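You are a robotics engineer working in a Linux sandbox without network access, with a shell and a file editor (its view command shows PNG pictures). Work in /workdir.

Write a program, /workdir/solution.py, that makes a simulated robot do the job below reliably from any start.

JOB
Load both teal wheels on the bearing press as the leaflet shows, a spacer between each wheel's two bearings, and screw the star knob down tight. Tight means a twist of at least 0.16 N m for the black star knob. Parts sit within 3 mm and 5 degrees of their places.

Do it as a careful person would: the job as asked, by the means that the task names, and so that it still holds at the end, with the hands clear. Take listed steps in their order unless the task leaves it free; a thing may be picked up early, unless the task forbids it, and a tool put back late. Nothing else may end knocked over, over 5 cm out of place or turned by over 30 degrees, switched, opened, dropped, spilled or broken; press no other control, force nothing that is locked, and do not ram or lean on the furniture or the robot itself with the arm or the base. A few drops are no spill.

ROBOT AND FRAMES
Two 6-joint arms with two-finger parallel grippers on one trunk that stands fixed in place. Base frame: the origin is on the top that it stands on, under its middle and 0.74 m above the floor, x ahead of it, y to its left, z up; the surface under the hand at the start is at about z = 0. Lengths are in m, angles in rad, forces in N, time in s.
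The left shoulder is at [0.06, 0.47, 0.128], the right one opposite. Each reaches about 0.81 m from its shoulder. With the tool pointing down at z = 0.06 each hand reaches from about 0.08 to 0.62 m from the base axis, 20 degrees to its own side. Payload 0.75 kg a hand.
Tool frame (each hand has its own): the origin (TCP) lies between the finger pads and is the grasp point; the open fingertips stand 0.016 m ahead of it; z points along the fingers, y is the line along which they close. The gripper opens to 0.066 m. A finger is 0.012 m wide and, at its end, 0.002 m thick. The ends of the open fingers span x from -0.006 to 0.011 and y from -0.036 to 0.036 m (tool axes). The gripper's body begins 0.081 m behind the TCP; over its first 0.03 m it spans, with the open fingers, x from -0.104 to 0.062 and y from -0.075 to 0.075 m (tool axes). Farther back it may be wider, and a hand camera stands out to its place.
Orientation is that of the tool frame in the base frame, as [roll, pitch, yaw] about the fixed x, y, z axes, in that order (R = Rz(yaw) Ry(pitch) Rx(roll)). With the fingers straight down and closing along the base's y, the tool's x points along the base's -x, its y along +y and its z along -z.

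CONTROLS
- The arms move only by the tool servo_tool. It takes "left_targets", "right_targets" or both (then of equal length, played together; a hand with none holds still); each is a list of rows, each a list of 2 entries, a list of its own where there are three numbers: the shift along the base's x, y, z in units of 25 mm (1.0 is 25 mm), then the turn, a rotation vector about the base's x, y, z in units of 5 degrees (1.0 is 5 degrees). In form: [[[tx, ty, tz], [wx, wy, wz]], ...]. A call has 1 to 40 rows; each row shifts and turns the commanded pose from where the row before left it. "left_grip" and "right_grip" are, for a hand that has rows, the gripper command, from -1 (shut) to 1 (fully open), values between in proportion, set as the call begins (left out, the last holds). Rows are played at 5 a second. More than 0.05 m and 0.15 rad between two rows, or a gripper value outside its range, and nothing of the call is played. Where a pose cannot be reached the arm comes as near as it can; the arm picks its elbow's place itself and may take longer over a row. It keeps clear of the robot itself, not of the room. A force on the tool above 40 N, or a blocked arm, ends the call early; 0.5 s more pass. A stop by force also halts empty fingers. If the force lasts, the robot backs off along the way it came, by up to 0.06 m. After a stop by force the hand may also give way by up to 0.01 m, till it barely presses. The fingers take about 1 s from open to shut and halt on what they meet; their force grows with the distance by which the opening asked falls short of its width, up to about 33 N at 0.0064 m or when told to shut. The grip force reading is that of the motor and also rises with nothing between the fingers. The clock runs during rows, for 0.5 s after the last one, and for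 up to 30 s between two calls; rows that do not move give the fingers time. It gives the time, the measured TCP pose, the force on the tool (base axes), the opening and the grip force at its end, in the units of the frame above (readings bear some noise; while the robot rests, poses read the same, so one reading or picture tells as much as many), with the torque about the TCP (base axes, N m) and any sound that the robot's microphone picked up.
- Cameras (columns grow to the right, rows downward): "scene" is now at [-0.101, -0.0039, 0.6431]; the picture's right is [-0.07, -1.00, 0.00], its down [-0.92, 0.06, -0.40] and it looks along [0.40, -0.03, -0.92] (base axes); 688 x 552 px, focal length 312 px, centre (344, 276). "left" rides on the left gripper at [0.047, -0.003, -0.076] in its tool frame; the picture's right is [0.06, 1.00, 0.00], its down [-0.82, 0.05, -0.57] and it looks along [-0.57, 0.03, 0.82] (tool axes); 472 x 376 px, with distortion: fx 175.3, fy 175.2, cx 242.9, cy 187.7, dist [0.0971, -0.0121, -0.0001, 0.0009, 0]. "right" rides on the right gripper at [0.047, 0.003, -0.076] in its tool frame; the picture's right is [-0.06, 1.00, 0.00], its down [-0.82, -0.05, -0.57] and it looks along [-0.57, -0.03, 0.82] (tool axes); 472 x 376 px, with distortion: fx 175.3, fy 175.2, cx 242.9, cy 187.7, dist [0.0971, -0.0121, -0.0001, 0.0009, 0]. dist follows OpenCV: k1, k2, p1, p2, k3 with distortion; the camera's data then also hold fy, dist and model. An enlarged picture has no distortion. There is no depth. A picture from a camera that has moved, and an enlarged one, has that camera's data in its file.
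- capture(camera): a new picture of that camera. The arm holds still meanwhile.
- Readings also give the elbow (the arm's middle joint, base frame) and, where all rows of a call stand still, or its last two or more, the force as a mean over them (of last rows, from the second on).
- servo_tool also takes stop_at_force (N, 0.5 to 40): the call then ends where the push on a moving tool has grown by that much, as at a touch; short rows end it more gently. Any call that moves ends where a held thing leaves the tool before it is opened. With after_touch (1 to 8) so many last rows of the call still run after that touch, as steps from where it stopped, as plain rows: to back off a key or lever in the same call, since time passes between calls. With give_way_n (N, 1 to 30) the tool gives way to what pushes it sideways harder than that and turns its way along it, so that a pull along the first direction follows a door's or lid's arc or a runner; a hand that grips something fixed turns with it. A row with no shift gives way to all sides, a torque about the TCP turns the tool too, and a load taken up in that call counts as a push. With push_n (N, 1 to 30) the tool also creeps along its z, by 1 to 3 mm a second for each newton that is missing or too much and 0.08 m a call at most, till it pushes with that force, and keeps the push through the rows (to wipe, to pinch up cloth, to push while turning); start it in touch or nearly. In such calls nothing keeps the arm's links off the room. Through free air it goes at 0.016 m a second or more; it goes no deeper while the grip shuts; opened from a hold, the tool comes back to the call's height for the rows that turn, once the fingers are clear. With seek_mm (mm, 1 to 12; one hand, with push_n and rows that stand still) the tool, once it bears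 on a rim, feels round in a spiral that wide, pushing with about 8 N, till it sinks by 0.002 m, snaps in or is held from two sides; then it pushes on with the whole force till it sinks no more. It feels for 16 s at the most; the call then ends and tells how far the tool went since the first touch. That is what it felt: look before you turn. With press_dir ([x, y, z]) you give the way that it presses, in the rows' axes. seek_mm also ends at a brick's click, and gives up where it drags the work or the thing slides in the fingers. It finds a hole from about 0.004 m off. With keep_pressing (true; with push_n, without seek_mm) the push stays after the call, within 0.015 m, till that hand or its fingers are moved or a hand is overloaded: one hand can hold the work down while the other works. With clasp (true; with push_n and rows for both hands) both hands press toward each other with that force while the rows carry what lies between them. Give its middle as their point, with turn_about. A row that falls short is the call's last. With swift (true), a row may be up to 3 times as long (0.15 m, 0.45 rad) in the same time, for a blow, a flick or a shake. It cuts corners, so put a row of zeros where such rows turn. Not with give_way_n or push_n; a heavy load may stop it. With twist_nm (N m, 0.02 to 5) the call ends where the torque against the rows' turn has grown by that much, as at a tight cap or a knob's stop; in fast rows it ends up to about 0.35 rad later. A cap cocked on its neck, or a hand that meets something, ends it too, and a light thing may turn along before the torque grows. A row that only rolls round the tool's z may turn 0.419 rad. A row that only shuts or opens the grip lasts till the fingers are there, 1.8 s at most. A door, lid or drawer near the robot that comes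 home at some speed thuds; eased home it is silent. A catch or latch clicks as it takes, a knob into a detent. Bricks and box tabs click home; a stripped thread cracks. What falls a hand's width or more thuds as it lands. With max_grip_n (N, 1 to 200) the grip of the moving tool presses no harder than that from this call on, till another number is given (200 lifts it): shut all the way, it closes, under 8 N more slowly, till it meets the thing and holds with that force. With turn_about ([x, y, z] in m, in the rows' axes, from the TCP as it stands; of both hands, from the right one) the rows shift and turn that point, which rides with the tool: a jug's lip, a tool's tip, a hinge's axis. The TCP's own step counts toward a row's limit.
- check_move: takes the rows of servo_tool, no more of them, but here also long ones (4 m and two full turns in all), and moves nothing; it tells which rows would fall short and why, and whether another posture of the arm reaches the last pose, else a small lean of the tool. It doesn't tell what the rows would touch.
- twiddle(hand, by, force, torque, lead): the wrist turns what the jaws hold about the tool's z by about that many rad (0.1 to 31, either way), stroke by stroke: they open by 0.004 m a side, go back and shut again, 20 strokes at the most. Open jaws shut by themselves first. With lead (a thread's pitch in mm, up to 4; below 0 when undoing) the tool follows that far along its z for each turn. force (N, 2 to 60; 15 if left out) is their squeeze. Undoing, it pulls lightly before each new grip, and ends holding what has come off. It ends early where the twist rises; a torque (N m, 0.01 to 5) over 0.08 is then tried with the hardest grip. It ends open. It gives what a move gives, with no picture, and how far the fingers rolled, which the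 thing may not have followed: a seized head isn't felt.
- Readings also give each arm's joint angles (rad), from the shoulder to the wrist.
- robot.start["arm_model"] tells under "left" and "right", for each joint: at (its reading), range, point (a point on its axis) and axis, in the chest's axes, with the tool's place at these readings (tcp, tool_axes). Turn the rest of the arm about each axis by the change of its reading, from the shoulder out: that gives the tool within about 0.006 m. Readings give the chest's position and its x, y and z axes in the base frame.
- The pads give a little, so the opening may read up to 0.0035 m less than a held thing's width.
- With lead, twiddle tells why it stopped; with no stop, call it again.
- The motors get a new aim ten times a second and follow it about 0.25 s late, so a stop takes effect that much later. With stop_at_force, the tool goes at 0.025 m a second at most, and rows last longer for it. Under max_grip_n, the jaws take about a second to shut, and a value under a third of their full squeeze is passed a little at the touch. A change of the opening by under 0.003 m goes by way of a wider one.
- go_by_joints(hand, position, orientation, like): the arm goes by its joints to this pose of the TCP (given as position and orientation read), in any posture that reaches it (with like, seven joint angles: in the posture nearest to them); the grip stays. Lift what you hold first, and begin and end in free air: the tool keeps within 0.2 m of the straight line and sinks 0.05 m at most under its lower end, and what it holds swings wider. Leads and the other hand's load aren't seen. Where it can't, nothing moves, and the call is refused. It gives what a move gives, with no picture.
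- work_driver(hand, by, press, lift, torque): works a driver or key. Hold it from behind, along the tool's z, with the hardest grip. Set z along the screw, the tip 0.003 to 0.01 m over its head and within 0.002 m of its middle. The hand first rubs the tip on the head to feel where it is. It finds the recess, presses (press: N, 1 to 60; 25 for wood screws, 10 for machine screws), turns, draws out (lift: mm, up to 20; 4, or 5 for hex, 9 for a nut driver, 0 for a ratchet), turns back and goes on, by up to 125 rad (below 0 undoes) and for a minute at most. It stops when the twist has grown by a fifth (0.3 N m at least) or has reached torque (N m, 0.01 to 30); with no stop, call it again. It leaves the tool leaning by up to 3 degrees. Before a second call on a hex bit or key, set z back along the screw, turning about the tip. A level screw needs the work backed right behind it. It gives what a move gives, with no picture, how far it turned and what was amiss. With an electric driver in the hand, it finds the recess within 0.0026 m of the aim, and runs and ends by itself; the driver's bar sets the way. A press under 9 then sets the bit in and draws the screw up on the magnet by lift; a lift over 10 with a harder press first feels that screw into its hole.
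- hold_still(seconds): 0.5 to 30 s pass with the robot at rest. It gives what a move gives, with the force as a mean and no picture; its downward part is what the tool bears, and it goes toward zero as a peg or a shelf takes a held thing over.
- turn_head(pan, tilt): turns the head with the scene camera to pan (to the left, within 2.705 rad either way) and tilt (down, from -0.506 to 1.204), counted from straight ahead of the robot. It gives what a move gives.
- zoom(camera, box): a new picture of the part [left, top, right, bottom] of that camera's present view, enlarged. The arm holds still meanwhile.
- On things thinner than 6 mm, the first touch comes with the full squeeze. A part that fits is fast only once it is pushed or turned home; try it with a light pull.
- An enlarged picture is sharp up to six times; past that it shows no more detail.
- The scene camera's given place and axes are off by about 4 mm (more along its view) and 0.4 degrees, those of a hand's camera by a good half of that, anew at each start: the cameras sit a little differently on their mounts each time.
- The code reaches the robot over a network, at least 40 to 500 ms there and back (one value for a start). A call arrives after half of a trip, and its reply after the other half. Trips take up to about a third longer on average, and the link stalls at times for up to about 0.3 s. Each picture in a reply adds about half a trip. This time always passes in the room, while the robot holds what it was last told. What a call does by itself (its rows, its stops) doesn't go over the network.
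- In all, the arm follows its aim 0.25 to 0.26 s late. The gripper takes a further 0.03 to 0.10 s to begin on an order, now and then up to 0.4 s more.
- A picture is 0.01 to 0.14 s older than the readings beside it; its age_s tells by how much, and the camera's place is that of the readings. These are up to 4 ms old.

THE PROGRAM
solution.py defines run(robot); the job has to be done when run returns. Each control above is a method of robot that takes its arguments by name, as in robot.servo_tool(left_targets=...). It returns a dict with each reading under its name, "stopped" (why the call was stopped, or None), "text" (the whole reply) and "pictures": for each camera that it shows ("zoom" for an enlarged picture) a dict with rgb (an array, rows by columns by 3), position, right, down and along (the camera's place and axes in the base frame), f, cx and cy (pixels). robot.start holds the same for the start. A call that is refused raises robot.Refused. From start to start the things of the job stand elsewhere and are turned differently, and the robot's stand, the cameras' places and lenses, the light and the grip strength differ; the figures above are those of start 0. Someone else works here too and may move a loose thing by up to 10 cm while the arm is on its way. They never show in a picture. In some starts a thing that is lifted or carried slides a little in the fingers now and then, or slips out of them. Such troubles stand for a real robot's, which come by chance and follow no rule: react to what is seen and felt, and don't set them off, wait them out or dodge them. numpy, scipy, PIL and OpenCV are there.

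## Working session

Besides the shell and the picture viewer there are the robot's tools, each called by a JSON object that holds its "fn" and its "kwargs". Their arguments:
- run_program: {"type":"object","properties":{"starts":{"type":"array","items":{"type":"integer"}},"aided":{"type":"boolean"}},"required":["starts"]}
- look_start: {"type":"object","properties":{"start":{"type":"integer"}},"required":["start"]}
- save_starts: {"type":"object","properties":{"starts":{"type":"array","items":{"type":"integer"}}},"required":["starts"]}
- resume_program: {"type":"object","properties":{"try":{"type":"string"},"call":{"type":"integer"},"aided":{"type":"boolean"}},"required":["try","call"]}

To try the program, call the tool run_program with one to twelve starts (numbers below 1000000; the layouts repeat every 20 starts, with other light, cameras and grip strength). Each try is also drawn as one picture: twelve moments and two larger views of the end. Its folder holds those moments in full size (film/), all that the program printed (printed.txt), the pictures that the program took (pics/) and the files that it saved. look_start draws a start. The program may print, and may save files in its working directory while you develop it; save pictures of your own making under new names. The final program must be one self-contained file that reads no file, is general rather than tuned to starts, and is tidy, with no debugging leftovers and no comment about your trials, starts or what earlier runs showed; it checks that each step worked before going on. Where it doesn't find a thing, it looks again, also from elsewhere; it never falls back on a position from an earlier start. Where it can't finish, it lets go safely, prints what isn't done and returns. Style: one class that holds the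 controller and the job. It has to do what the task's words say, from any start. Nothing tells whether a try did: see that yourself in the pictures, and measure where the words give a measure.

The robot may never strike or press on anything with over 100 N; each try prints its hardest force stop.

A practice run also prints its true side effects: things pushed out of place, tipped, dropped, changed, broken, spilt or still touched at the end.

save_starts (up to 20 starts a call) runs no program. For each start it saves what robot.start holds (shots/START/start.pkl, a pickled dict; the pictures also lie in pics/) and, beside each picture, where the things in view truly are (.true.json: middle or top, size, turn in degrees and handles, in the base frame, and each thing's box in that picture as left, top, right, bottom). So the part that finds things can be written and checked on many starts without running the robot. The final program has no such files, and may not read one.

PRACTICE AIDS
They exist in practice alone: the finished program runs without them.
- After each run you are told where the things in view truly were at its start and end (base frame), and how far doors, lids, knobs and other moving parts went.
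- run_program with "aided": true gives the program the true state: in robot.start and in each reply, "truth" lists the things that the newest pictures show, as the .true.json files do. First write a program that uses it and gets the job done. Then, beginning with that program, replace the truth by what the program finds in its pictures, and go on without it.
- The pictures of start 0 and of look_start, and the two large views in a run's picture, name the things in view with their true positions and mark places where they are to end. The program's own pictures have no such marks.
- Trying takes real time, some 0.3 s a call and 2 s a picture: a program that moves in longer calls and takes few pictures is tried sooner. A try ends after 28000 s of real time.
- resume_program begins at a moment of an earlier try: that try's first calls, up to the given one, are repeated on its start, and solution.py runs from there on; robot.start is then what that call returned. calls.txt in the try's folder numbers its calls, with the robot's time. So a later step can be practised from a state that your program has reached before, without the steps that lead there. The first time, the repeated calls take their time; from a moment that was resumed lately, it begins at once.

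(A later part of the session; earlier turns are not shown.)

View /workdir/m.png

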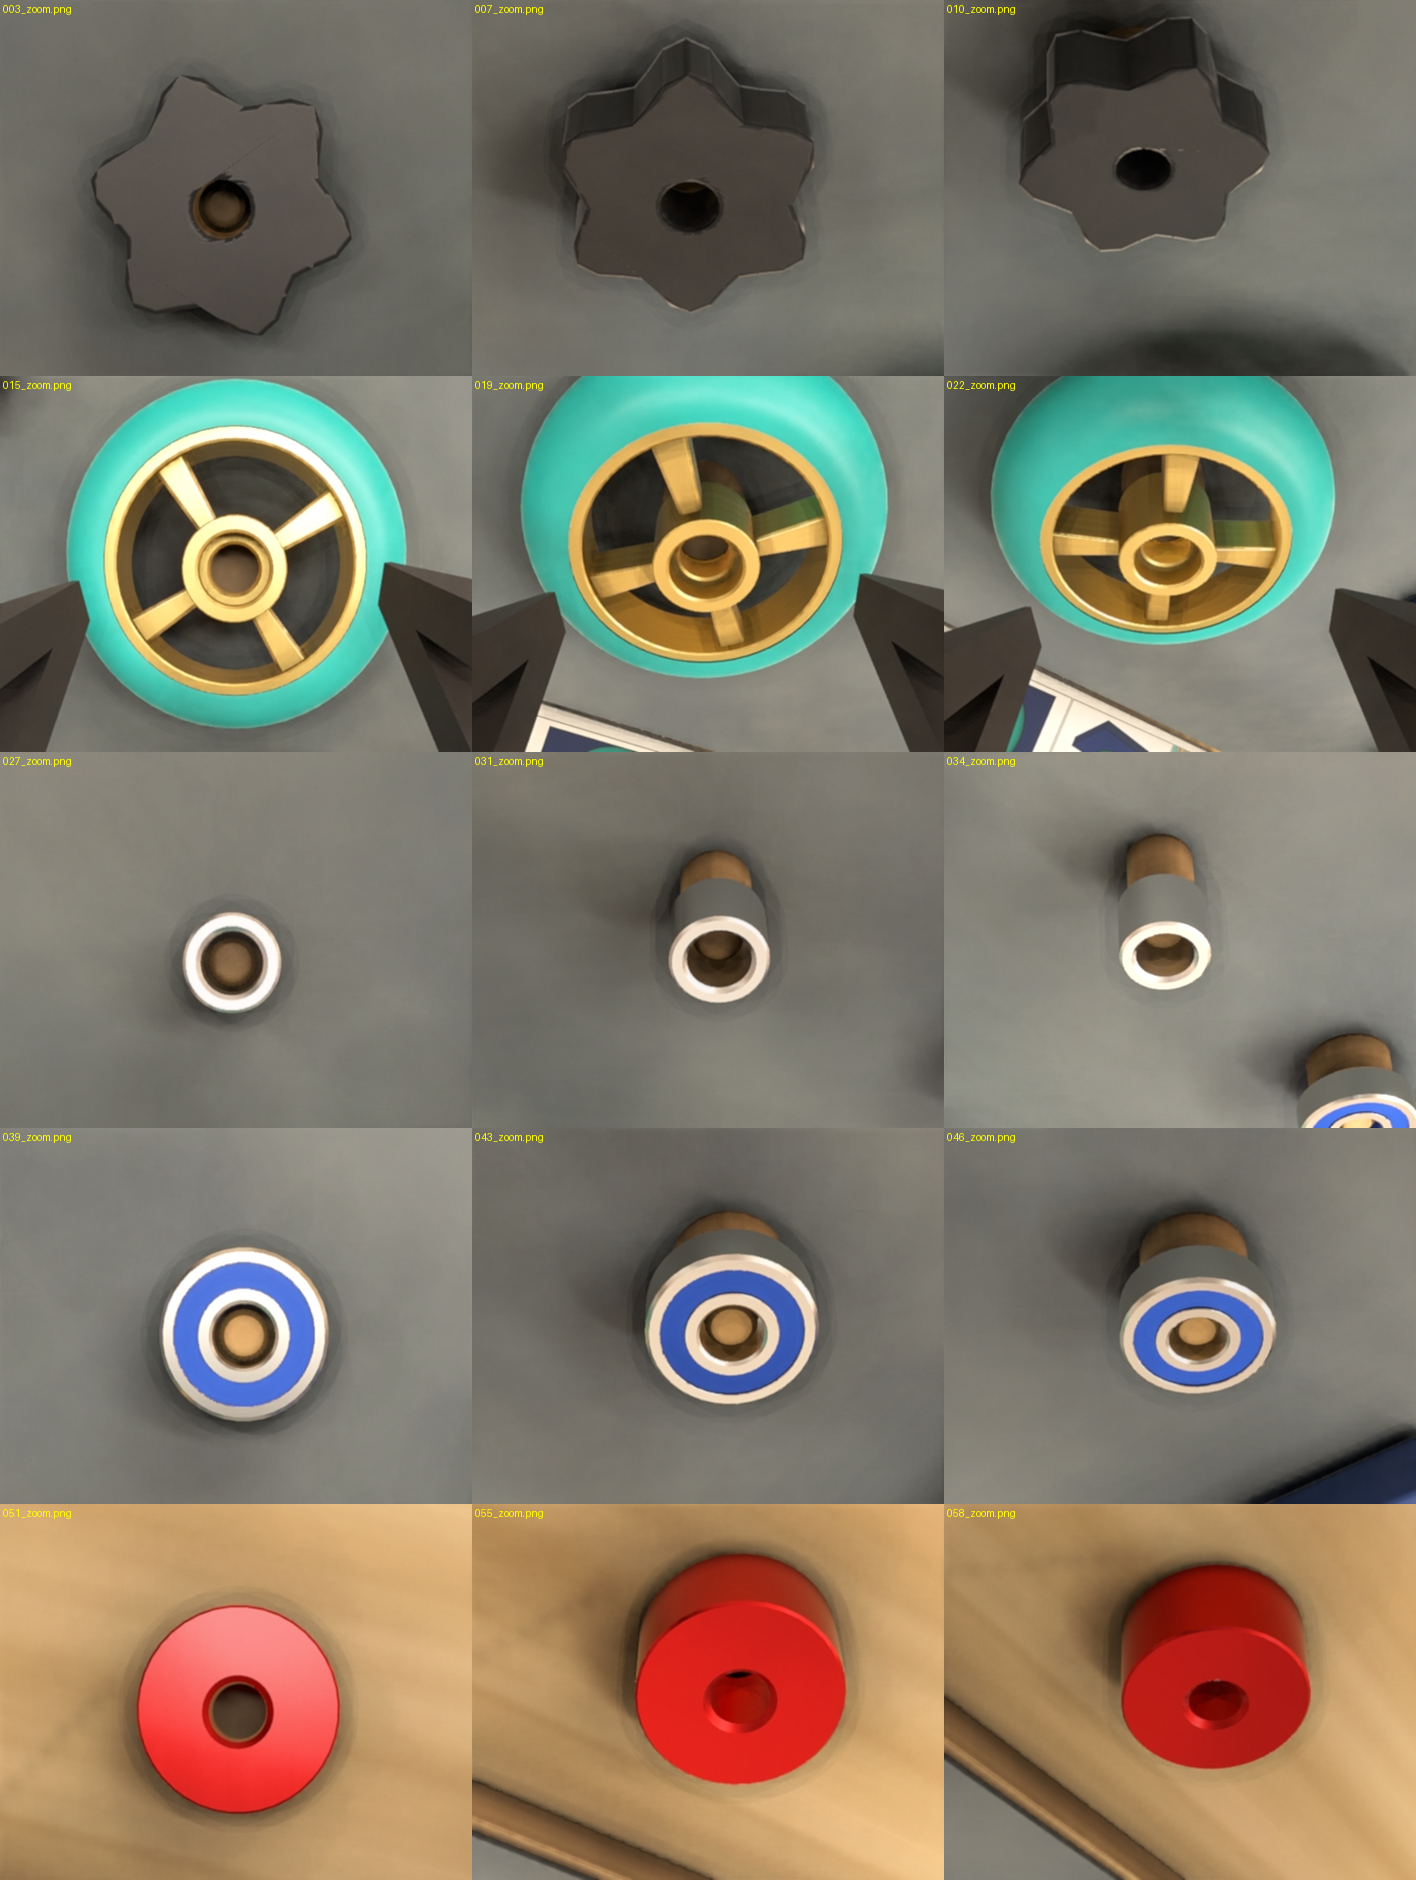

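```bash
cd /workdir; ls; ls dev runs; cat dev/lib0.py dev/kin.py dev/lib1.py dev/vis0.py; cat mont.py plot.py
```

```text
dev
m.png
m1.png
mont.py
pics
plot.py
runs
shots
solution.py
start0
t1.py
t_pnp.py
t_truth.py
dev:
e1.py
e2.py
e3.py
e4.py
e5.py
e6.py
e7.py
kin.py
lib0.py
lib1.py
vis0.py

runs:
001_start0
003_start0
004_start0
005_start0
006_start0
006_start20
006_start40
007_start0
008_start0
008_start20
009_start0
009_start20
010_start0
010_start20
011_start0
import numpy as np, pickle, time
from scipy.spatial.transform import Rotation as Rot
np.set_printoptions(precision=4, suppress=True, linewidth=200)
DOWN=np.diag([-1.,1,-1])
def rz(a): return Rot.from_euler('z',a).as_matrix()
class Rig:
    def __init__(s,robot):
        s.r=robot; s.last=robot.start; s.log=[('start',{},robot.start)]
        s.cmd={h:s.pose(h) for h in('left','right')}
    def pose(s,h):
        return np.array(s.last[h+'_position']), Rot.from_euler('xyz',s.last[h+'_orientation']).as_matrix()
    def call(s,name,tag=None,**k):
        r=getattr(s.r,name)(**k)
        if 'left_position' in r: s.last=r
        r['cmd']={h:(s.cmd[h][0].copy(),s.cmd[h][1].copy()) for h in s.cmd}; r['tag']=tag
        s.log.append((name,k,r))
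        if r.get('stopped'): print('STOP',name,r['stopped'])
        return r
    def move(s,h,p,R=None,n=None,v=0.03,grip=None,hold=0,tag=None,**k):
        p0,R0=s.cmd[h]; p=np.array(p,float); R=R0 if R is None else R
        w=Rot.from_matrix(R@R0.T).as_rotvec(); d=p-p0
        n=n or max(1,int(np.ceil(max(np.linalg.norm(d)/v,np.linalg.norm(w)/0.12))))
        rows=[[list(d/n/0.025),list(w/n/np.radians(5))]]*n+[[[0,0,0],[0,0,0]]]*hold
        k[h+'_targets']=rows
        if grip is not None: k[h+'_grip']=grip
        s.cmd[h]=(p,R)
        return s.call('servo_tool',tag=tag,**k)
    def err(s,h):
        p,R=s.pose(h); return np.r_[(p-s.cmd[h][0])*1000, np.degrees(Rot.from_matrix(R@s.cmd[h][1].T).as_rotvec())]
    def save(s,name='log.pkl'):
        pickle.dump(s.log,open(name,'wb'))
J=[0,1,3,4,5,6]
class Arm:
    def __init__(s,m,chest):
        s.q0=np.array(m['at'])[J]; s.pt=np.array(m['point'])[J]+chest; ax=np.array(m['axis'])[J]
        s.ax=ax/np.linalg.norm(ax,axis=1)[:,None]; s.p0=np.array(m['tcp'])+chest
        s.R0=Rot.from_matrix(np.array(m['tool_axes']).T).as_matrix(); s.rng=np.array(m['range'])[J]
    def fk(s,q,full=False):
        R=np.eye(3); t=np.zeros(3); A=[];P=[]
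        for a,c,d in zip(s.ax,s.pt,q-s.q0):
            A.append(R@a); P.append(R@c+t)
            Rj=Rot.from_rotvec(a*d).as_matrix()
            t=t+R@(c-Rj@c); R=R@Rj
        p=R@s.p0+t
        if not full: return p,R@s.R0
        A=np.array(A);P=np.array(P)
        return p,R@s.R0,np.vstack([np.cross(A,p-P).T,A.T]),A,P
    def ik(s,p,R,q):
        q=np.array(q,float)
        for _ in range(40):
            p1,R1,Jc,_,_=s.fk(q,True)
            e=np.r_[p-p1,Rot.from_matrix(R@R1.T).as_rotvec()]
            d=np.linalg.solve(Jc.T@Jc+1e-8*np.eye(6),Jc.T@e); d*=min(1,0.4/(np.abs(d).max()+1e-12)); q+=d
            if np.abs(d).max()<1e-7: break
        return q
class Rig2(Rig):
    def __init__(s,robot):
        Rig.__init__(s,robot)
        st=robot.start
        s.arm={h:Arm(st['arm_model'][h],np.array([0,0,.128])) for h in s.cmd}
        s.lo={h:np.array([-4,-14,-18,-4,-5,-4])*1e-3 for h in s.cmd}
        s.hi={h:np.array([4,12,4,4,5,4])*1e-3 for h in s.cmd}
        s.verbose=False
    def q(s,h):
        return s.arm[h].ik(*s.pose(h),np.array(s.last[h+'_joint angles'])[J])
    def play(s,h,qs,grip=None,tag=None,**k):
        rows=[];p0,R0=s.cmd[h]
        for q in qs:
            p,R=s.arm[h].fk(q)
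            rows.append([list((p-p0)/0.025),list(Rot.from_matrix(R@R0.T).as_rotvec()/np.radians(5))]); p0,R0=p,R
        s.cmd[h]=(p0,R0); k[h+'_targets']=rows
        if grip is not None: k[h+'_grip']=grip
        return s.call('servo_tool',tag=tag,**k)
    def step(s,h,p,R,v=0.025,hold=3,dead=4e-4,grip=None,**k):
        A=s.arm[h]; q0=s.q(h); p0,R0=s.pose(h); p=np.array(p,float)
        w=Rot.from_matrix(R@R0.T).as_rotvec()
        n=max(1,int(np.ceil(max(np.linalg.norm(p-p0)/v,np.linalg.norm(w)/0.1))))
        lo,hi=s.lo[h],s.hi[h]; mid=(lo+hi)/2
        qs=[];q=q0
        for i in range(1,n+1):
            qn=A.ik(p0+(p-p0)*i/n,Rot.from_rotvec(w*i/n).as_matrix()@R0,q)
            d=np.where(np.abs(qn-q)>dead/n,np.sign(qn-q),0)
            off=np.where(d>0,hi,np.where(d<0,lo,mid)); qs.append(qn+off); q=qn
        r=s.play(h,qs+[qs[-1]]*hold+[q+mid],grip=grip,**k)
        e=q-s.q(h)
        if not r['stopped']:
            hi+=np.where(d>0,np.clip(e,-.006,.006)*0.8,0); lo+=np.where(d<0,np.clip(e,-.006,.006)*0.8,0)
        if s.verbose:
            pr,Rr=s.pose(h)
            print('  d',d.astype(int),'e',np.round(e*1000,1),'xyz',np.round((pr-p)*1000,1),'lo',np.round(lo*1000).astype(int),'hi',np.round(hi*1000).astype(int))
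        return r
    def goto(s,h,p,R,tol=0.0004,tries=5,**k):
        for i in range(tries):
            s.step(h,p,R,**k)
            e=s.pose(h)[0]-p
            if np.hypot(e[0],e[1])<tol and abs(e[2])<2*tol: break
        return i+1
    def zoom_at(s,cam,P,half=45,tag=None):
        if cam=='scene': c=s.scene
        else:
            p,R=s.pose(cam); c=s.mount[cam]; c=dict(c,position=p+R@c['position'],right=R@c['right'],down=R@c['down'],along=R@c['along'])
        d=np.array(P)-c['position']; z=d@c['along']; u=c['cx']+c['f']*(d@c['right'])/z; v=c['cy']+c['f']*(d@c['down'])/z
        H,W=c['rgb'].shape[:2]; hy=half*H/W
        u=np.clip(u,half,W-half); v=np.clip(v,hy,H-hy)
        return s.call('zoom',tag=tag,camera=cam,box=[float(u-half),float(v-hy),float(u+half),float(v+hy)])
    def cams(s):
        st=s.r.start; s.scene=st['pictures']['scene']; s.mount={}
        for h in s.cmd:
            p,R=s.pose(h); c=st['pictures'][h]
            s.mount[h]=dict(c,position=R.T@(c['position']-p),right=R.T@c['right'],down=R.T@c['down'],along=R.T@c['along'])
import cv2
from scipy import ndimage as ndi
from scipy.optimize import least_squares
def cam_pose(c):
    R=np.array([c['right'],c['down'],c['along']]).T
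    return np.array(c['position'],float),Rot.from_matrix(R).as_matrix()
def proj(c,X):
    x=X[...,0]/X[...,2]; y=X[...,1]/X[...,2]
    if 'dist' in c:
        k1,k2,p1,p2,k3=c['dist']; r2=x*x+y*y; s=1+r2*(k1+r2*(k2+r2*k3))
        x,y=x*s+2*p1*x*y+p2*(r2+2*x*x),y*s+p1*(r2+2*y*y)+2*p2*x*y
    return np.stack([c['cx']+c['f']*x,c['cy']+c.get('fy',c['f'])*y],-1)-0.5
def circle(c,r,n=48):
    a=np.arange(n)*2*np.pi/n; u=np.stack([np.cos(a),np.sin(a),0*a],1)
    return np.array(c)+r*u,u
def line(a,b,out,n=30):
    t=np.linspace(.06,.94,n)[:,None]; return np.array(a)*(1-t)+np.array(b)*t,np.tile(out,(n,1)).astype(float)
def edges(img,uv,nrm,L,step=0.5):
    t=np.arange(-L,L+1e-6,step); P=uv[:,None]+t[None,:,None]*nrm[:,None]
    v=ndi.map_coordinates(img,[P[...,1],P[...,0]],order=1,mode='constant',cval=np.nan)
    g=-(v[:,2:]-v[:,:-2])/(2*step); g=np.nan_to_num(g); t=t[1:-1]
    i=np.clip(g.argmax(1),1,len(t)-2); k=np.arange(len(uv))
    a,b,c=g[k,i-1],g[k,i],g[k,i+1]
    off=np.clip(0.5*(a-c)/np.minimum(a-2*b+c,-1e-9),-1,1)
    return t[i]+off*step,b
import sys
from PIL import Image, ImageDraw
def mont(files,out,cols=3,w=472):
    ims=[Image.open(f).convert('RGB') if isinstance(f,str) else Image.fromarray(f) for f in files]
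    ims=[i.resize((w,int(i.height*w/i.width)),Image.LANCZOS) if i.width!=w else i for i in ims]
    h=max(i.height for i in ims); rows=(len(ims)+cols-1)//cols
    W=Image.new('RGB',(w*cols,h*rows))
    for k,i in enumerate(ims):
        W.paste(i,((k%cols)*w,(k//cols)*h))
        if isinstance(files[k],str): ImageDraw.Draw(W).text(((k%cols)*w+3,(k//cols)*h+3),files[k].split('/')[-1],fill=(255,255,0))
    W.save(out)
if __name__=='__main__':
    mont(sys.argv[3:],'m.png',int(sys.argv[1]),int(sys.argv[2]))
import numpy as np, cv2
COL=[(200,80,0),(0,120,255),(0,160,0),(0,0,220),(160,0,160),(90,90,90)]
def panel(series,title='',w=640,h=200):
    im=np.full((h,w,3),255,np.uint8); al=np.concatenate([np.asarray(s,float) for s in series]); lo,hi=al.min(),al.max()+1e-9
    st=10**np.floor(np.log10((hi-lo)/2.5)); st*= 2 if (hi-lo)/st>10 else 1
    Y=lambda v:(h-8-(v-lo)/(hi-lo)*(h-16))
    for v in np.arange(np.ceil(lo/st)*st,hi,st):
        cv2.line(im,(30,int(Y(v))),(w,int(Y(v))),(220,220,220)); cv2.putText(im,f'{v:.3g}',(0,int(Y(v))+4),0,.33,(0,0,0))
    for s,c in zip(series,COL):
        s=np.asarray(s,float); cv2.polylines(im,[np.c_[30+np.arange(len(s))*(w-34)/max(1,len(s)-1),Y(s)].astype(np.int32)],False,c,1,cv2.LINE_AA)
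    cv2.putText(im,title,(w-150,14),0,.45,(0,0,0)); return im
def grid(ps,cols,out='m.png'):
    ps=ps+[np.zeros_like(ps[0])]*(-len(ps)%cols)
    cv2.imwrite(out,np.vstack([np.hstack(ps[i:i+cols]) for i in range(0,len(ps),cols)]))
```

View /workdir/start0/pics/000_scene.png

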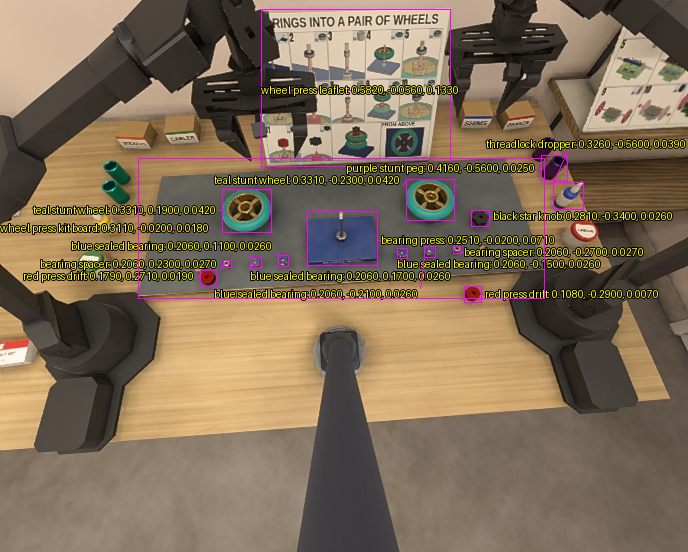

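```bash
cd /workdir; ls runs/001_start0/pics runs/003_start0/pics runs/004_start0/pics runs/007_start0/pics runs/011_start0/pics; cat shots/0/pics/000_scene.true.json | head -c 2500; cat dev/e7.py
```

```text
runs/001_start0/pics:
000_left.json
000_left.png
000_right.json
000_right.png
000_scene.json
000_scene.png
003_scene.json
003_scene.png
005_zoom.json
005_zoom.png
006_zoom.json
006_zoom.png
007_zoom.json
007_zoom.png
008_zoom.json
008_zoom.png
009_zoom.json
009_zoom.png
010_zoom.json
010_zoom.png
011_zoom.json
011_zoom.png
012_zoom.json
012_zoom.png

runs/003_start0/pics:
000_left.json
000_left.png
000_right.json
000_right.png
000_scene.json
000_scene.png

runs/004_start0/pics:
000_left.json
000_left.png
000_right.json
000_right.png
000_scene.json
000_scene.png
010_left.json
010_left.png
011_zoom.json
011_zoom.png
021_left.json
021_left.png
022_zoom.json
022_zoom.png
032_left.json
032_left.png
033_zoom.json
033_zoom.png
043_left.json
043_left.png
045_zoom.json
045_zoom.png
055_left.json
055_left.png
056_zoom.json
056_zoom.png
095_zoom.json
095_zoom.png

runs/007_start0/pics:
000_left.json
000_left.png
000_right.json
000_right.png
000_scene.json
000_scene.png
006_left.json
006_left.png
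007_zoom.json
007_zoom.png
008_zoom.json
008_zoom.png
009_zoom.json
009_zoom.png
014_left.json
014_left.png
015_zoom.json
015_zoom.png
016_zoom.json
016_zoom.png
017_zoom.json
017_zoom.png
022_left.json
022_left.png
023_zoom.json
023_zoom.png
024_zoom.json
024_zoom.png
025_zoom.json
025_zoom.png
030_zoom.json
030_zoom.png
032_zoom.json
032_zoom.png
034_zoom.json
034_zoom.png
037_zoom.json
037_zoom.png
039_zoom.json
039_zoom.png
043_zoom.json
043_zoom.png
046_zoom.json
046_zoom.png

runs/011_start0/pics:
000_left.json
000_left.png
000_right.json
000_right.png
000_scene.json
000_scene.png
003_zoom.json
003_zoom.png
007_zoom.json
007_zoom.png
010_zoom.json
010_zoom.png
015_zoom.json
015_zoom.png
019_zoom.json
019_zoom.png
022_zoom.json
022_zoom.png
027_zoom.json
027_zoom.png
031_zoom.json
031_zoom.png
034_zoom.json
034_zoom.png
039_zoom.json
039_zoom.png
043_zoom.json
043_zoom.png
046_zoom.json
046_zoom.png
051_zoom.json
051_zoom.png
055_zoom.json
055_zoom.png
058_zoom.json
058_zoom.png
{"time_s": 0.0, "things": [{"name": "bearing press", "centre": [0.251, -0.02, 0.071], "size": [0.15, 0.11, 0.117], "yaw": -90.0, "tilt": 0, "foot_top_z": [0.012, 0.129], "box": [307, 211, 377, 265]}, {"name": "blue sealed bearing", "centre": [0.206, 0.11, 0.026], "size": [0.022, 0.022, 0.007], "yaw": -90.0, "tilt": 0, "foot_top_z": [0.022, 0.029], "box": [278, 255, 288, 266]}, {"name": "bearing spacer", "centre": [0.206, 0.23, 0.027], "size": [0.012, 0.013, 0.01], "yaw": -90.0, "tilt": 0, "foot_top_z": [0.022, 0.032], "box": [223, 260, 231, 267]}, {"name": "teal stunt wheel", "centre": [0.331, 0.19, 0.042], "size": [0.108, 0.108, 0.024], "yaw": -90.0, "tilt": 0, "foot_top_z": [0.03, 0.054], "box": [222, 189, 271, 232]}, {"name": "blue sealed bearing", "centre": [0.206, 0.17, 0.026], "size":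 [0.022, 0.022, 0.007], "yaw": -90.0, "tilt": 0, "foot_top_z": [0.022, 0.029], "box": [250, 257, 261, 267]}, {"name": "red press drift", "centre": [0.179, 0.271, 0.019], "size": [0.029, 0.029, 0.014], "yaw": -61.0, "tilt": 0, "foot_top_z": [0.012, 0.026], "box": [200, 270, 216, 286]}, {"name": "blue sealed bearing", "centre": [0.206, -0.15, 0.026], "size": [0.022, 0.022, 0.007], "yaw": -90.0, "tilt": 0, "foot_top_z": [0.022, 0.029], "box": [397, 248, 407, 258]}, {"name": "bearing spacer", "centre": [0.206, -0.27, 0.027], "size": [0.012, 0.013, 0.01], "yaw": -90.0, "tilt": 0, "foot_top_z": [0.022, 0.032], "box": [453, 246, 460, 253]}, {"name": "teal stunt wheel", "centre": [0.331, -0.23, 0.042], "size": [0.108, 0.108, 0.024], "yaw": -90.0, "tilt": 0, "foot_top_z": [0.03, 0.054], "box": [406, 179, 454, 220]}, {"name": "blue sealed bearing", "centre": [0.206, -0.21, 0.026], "size": [0.022, 0.022, 0.007], "yaw": -90.0, "tilt": 0, "foot_top_z": [0.022, 0.029], "box": [424, 246, 435, 257]}, {"name": "red press drift", "centre": [0.108, -0.29, 0.007], "size": [0.029, 0.029, 0.014], "yaw": 45.0, "tilt": 0, "foot_top_z": [0.0, 0.014], "box": [464, 286, 481, 302]}, {"name": "black star knob", "centre": [0.281, -0.34, 0.026], "size": [0.037, 0.035, 0.016], "yaw": -90.0, "tilt": 0, "foot_top_z": [0.018, 0.034], "box": [471, 210, 489, 226]}, {"name": "wheel press kit board", "centre": [0.311, -0.02, 0.018], "size": [0.88, 0.32, 0.035], "yaw": -90.0, "tilt": 0, "foot_top_z": [0.0, 0.035], "box": [138, 158, 544, 298]}, {"name": "wheel press leaflet", "centre": [0.582, -0.056, 0.133], "size": [0.42, 0.193, 0.265], "yaw": -91.0, "tilt": 0, "foot_top_z": [0.0, 0.265], "box": [261, 9, 450,def run(robot):
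    g=Rig2(robot); g.cams(); h='right'
    def R(yaw,lean): return rz(yaw)@Rot.from_euler('y',-lean).as_matrix()@DOWN
    off=np.array([-0.003,0.003,0])
    for name,P,half in (('knob',[0.281,-0.34,0.034],45),('wheel',[0.331,-0.23,0.054],95),('spacer',[0.206,-0.27,0.032],40),('bearing',[0.206,-0.15,0.029],40),('drift',[0.108,-0.29,0.014],45)):
        P=np.array(P)
        for yaw,lean,back in ((0.3,-0.35,0.0),(0.6,0.25,0),(1.0,0.5,0.02)):
            Rt=R(yaw,lean); p=P-Rt[:,2]*(0.045+back)+off+[0,0,.005]
            g.move(h,np.r_[p[:2],max(p[2],0.12)],Rt); g.move(h,p,hold=2)
            g.zoom_at(h,P+off,half=half,tag=name)
        g.move(h,np.r_[p[:2],0.13])
    g.save()
    print(' \n'*1500)
```

```bash
cd /workdir; python3 mont.py 3 560 runs/001_start0/pics/00[5-9]_zoom.png runs/001_start0/pics/010_zoom.png; cp m.png m1.png; python3 mont.py 5 330 runs/011_start0/pics/*zoom.png
```

```text
(no output)
```

View /workdir/m1.png

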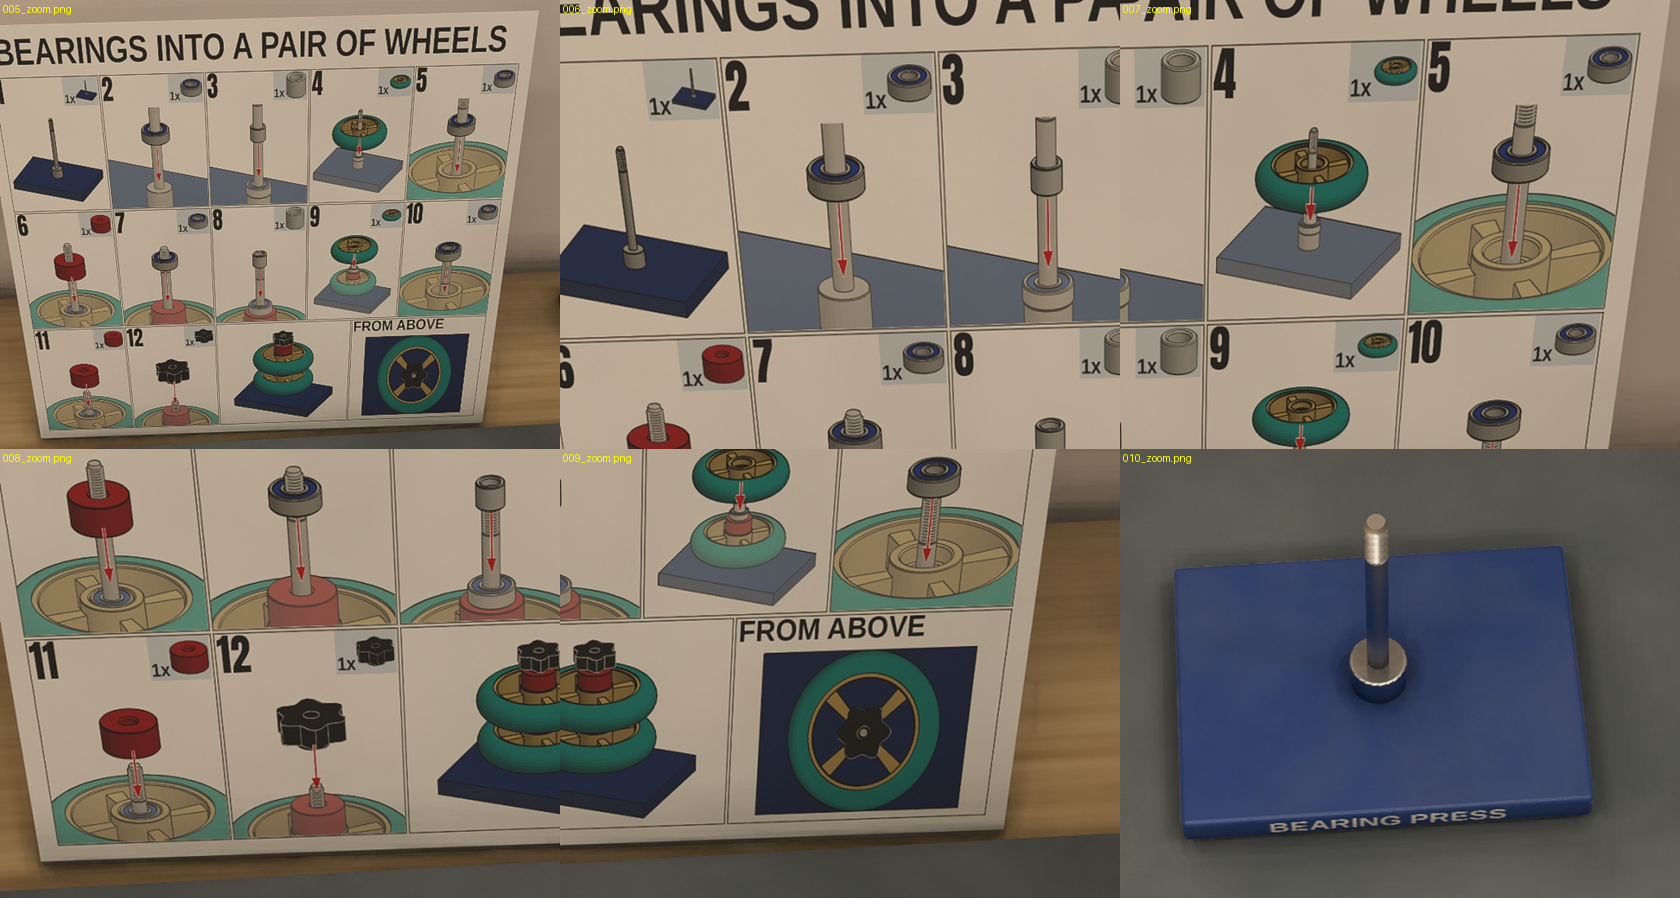

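View /workdir/m.png

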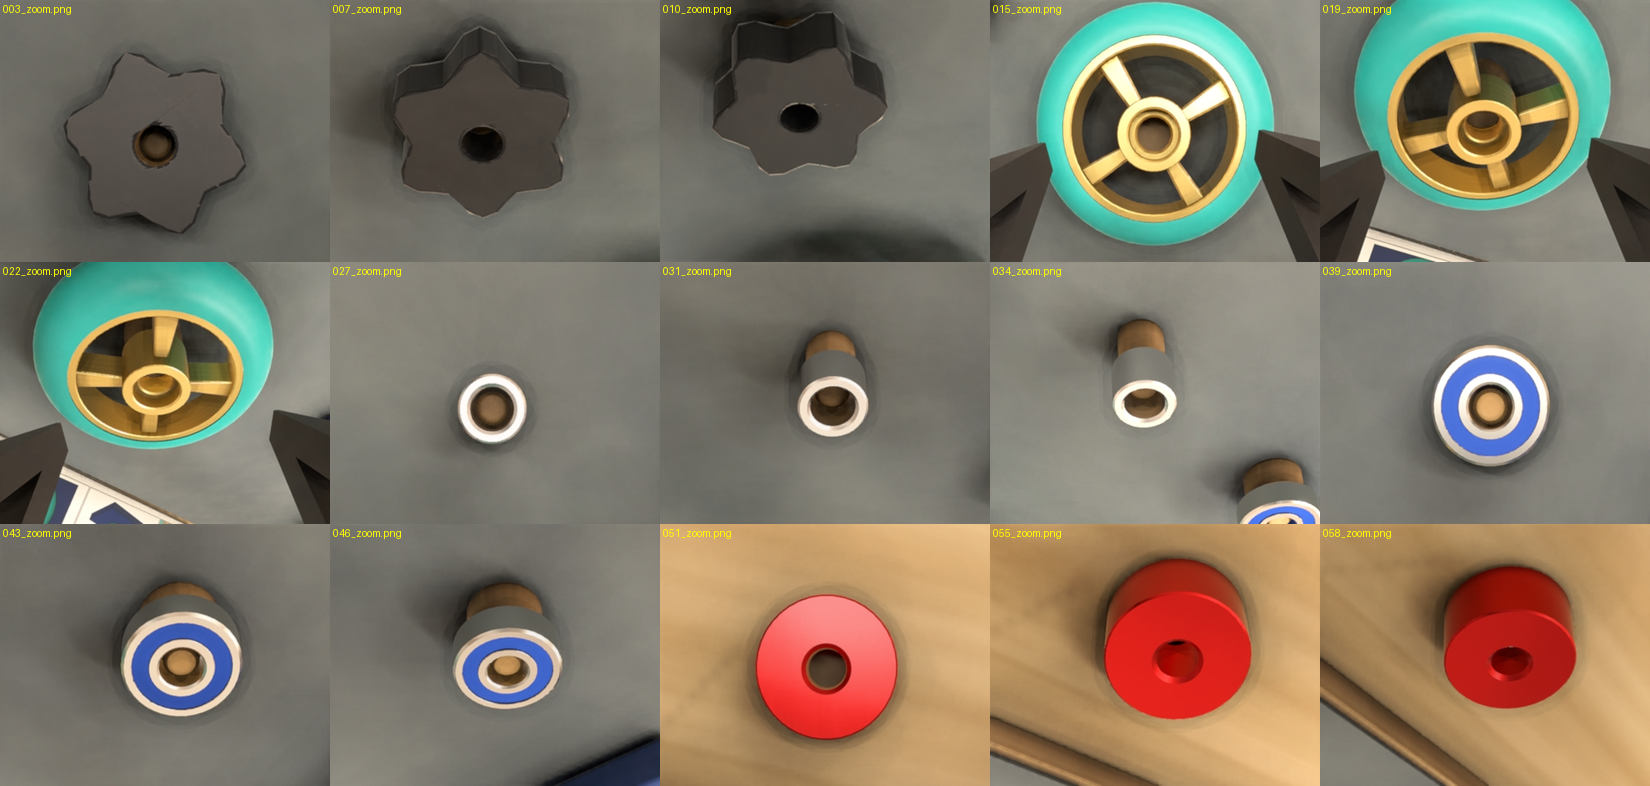

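```bash
cd /workdir; python3 mont.py 2 800 runs/011_start0/pics/015_zoom.png runs/011_start0/pics/019_zoom.png runs/011_start0/pics/022_zoom.png runs/007_start0/pics/014_left.png; python3 -c "
import pickle,numpy as np
np.set_printoptions(precision=3,suppress=True)
s=pickle.load(open('shots/0/start.pkl','rb'))
for h in('left','right'):
    m=s['arm_model'][h]; print(np.array(m['range']).T); print(np.array(m['point'])); print(np.array(m['axis']))
print(s.keys()); print({k:v for k,v in s['pictures']['left'].items() if k!='rgb'})
"
```

```text
[[-3.054 -1.815  0.     0.035 -3.054 -1.833 -3.054]
 [ 3.054  1.222  0.     3.107  3.054  2.199  3.054]]
[[ 0.06   0.47  -0.048]
 [ 0.06   0.47   0.   ]
 [ 0.06   0.47   0.   ]
 [ 0.134  0.34   0.267]
 [ 0.228  0.172  0.323]
 [ 0.275  0.089  0.351]
 [ 0.274  0.09   0.246]]
[[ 0.     0.    -1.   ]
 [ 0.871  0.492  0.   ]
 [ 0.     0.     0.   ]
 [ 0.871  0.492  0.   ]
 [-0.472  0.836 -0.28 ]
 [ 0.871  0.491 -0.001]
 [ 0.01  -0.015  1.   ]]
[[-3.054 -1.815  0.     0.035 -3.054 -1.833 -3.054]
 [ 3.054  1.222  0.     3.107  3.054  2.199  3.054]]
[[ 0.06  -0.47  -0.048]
 [ 0.06  -0.47   0.   ]
 [ 0.06  -0.47   0.   ]
 [ 0.107 -0.432  0.3  ]
 [ 0.261 -0.308  0.335]
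 [ 0.338 -0.247  0.352]
 [ 0.337 -0.248  0.248]]
[[ 0.     0.     1.   ]
 [-0.626  0.78   0.   ]
 [ 0.     0.     0.   ]
 [-0.626  0.78   0.   ]
 [ 0.768  0.616  0.175]
 [-0.626  0.78  -0.   ]
 [-0.01  -0.009 -1.   ]]
dict_keys(['stopped', 'text', 'time', 'left_position', 'left_orientation', 'left_wrist_force', 'left_torque', 'left_finger_gap', 'left_grip_force', 'left_joint angles', 'left_elbow', 'right_position', 'right_orientation', 'right_wrist_force', 'right_torque', 'right_finger_gap', 'right_grip_force', 'right_joint angles', 'right_elbow', 'chest position', 'chest axes', 'head pan, tilt', 'pictures', 'arm_model'])
{'position': array([0.227, 0.088, 0.356]), 'right': array([-0.055,  0.998,  0.016]), 'down': array([0.822, 0.036, 0.568]), 'along': array([ 0.567,  0.044, -0.823]), 'f': 175.3, 'cx': 242.9, 'cy': 187.7, 'fy': 175.2, 'dist': array([ 0.097, -0.012, -0.   ,  0.001,  0.   ]), 'model': 'radial', 'age_s': 0.055}
```

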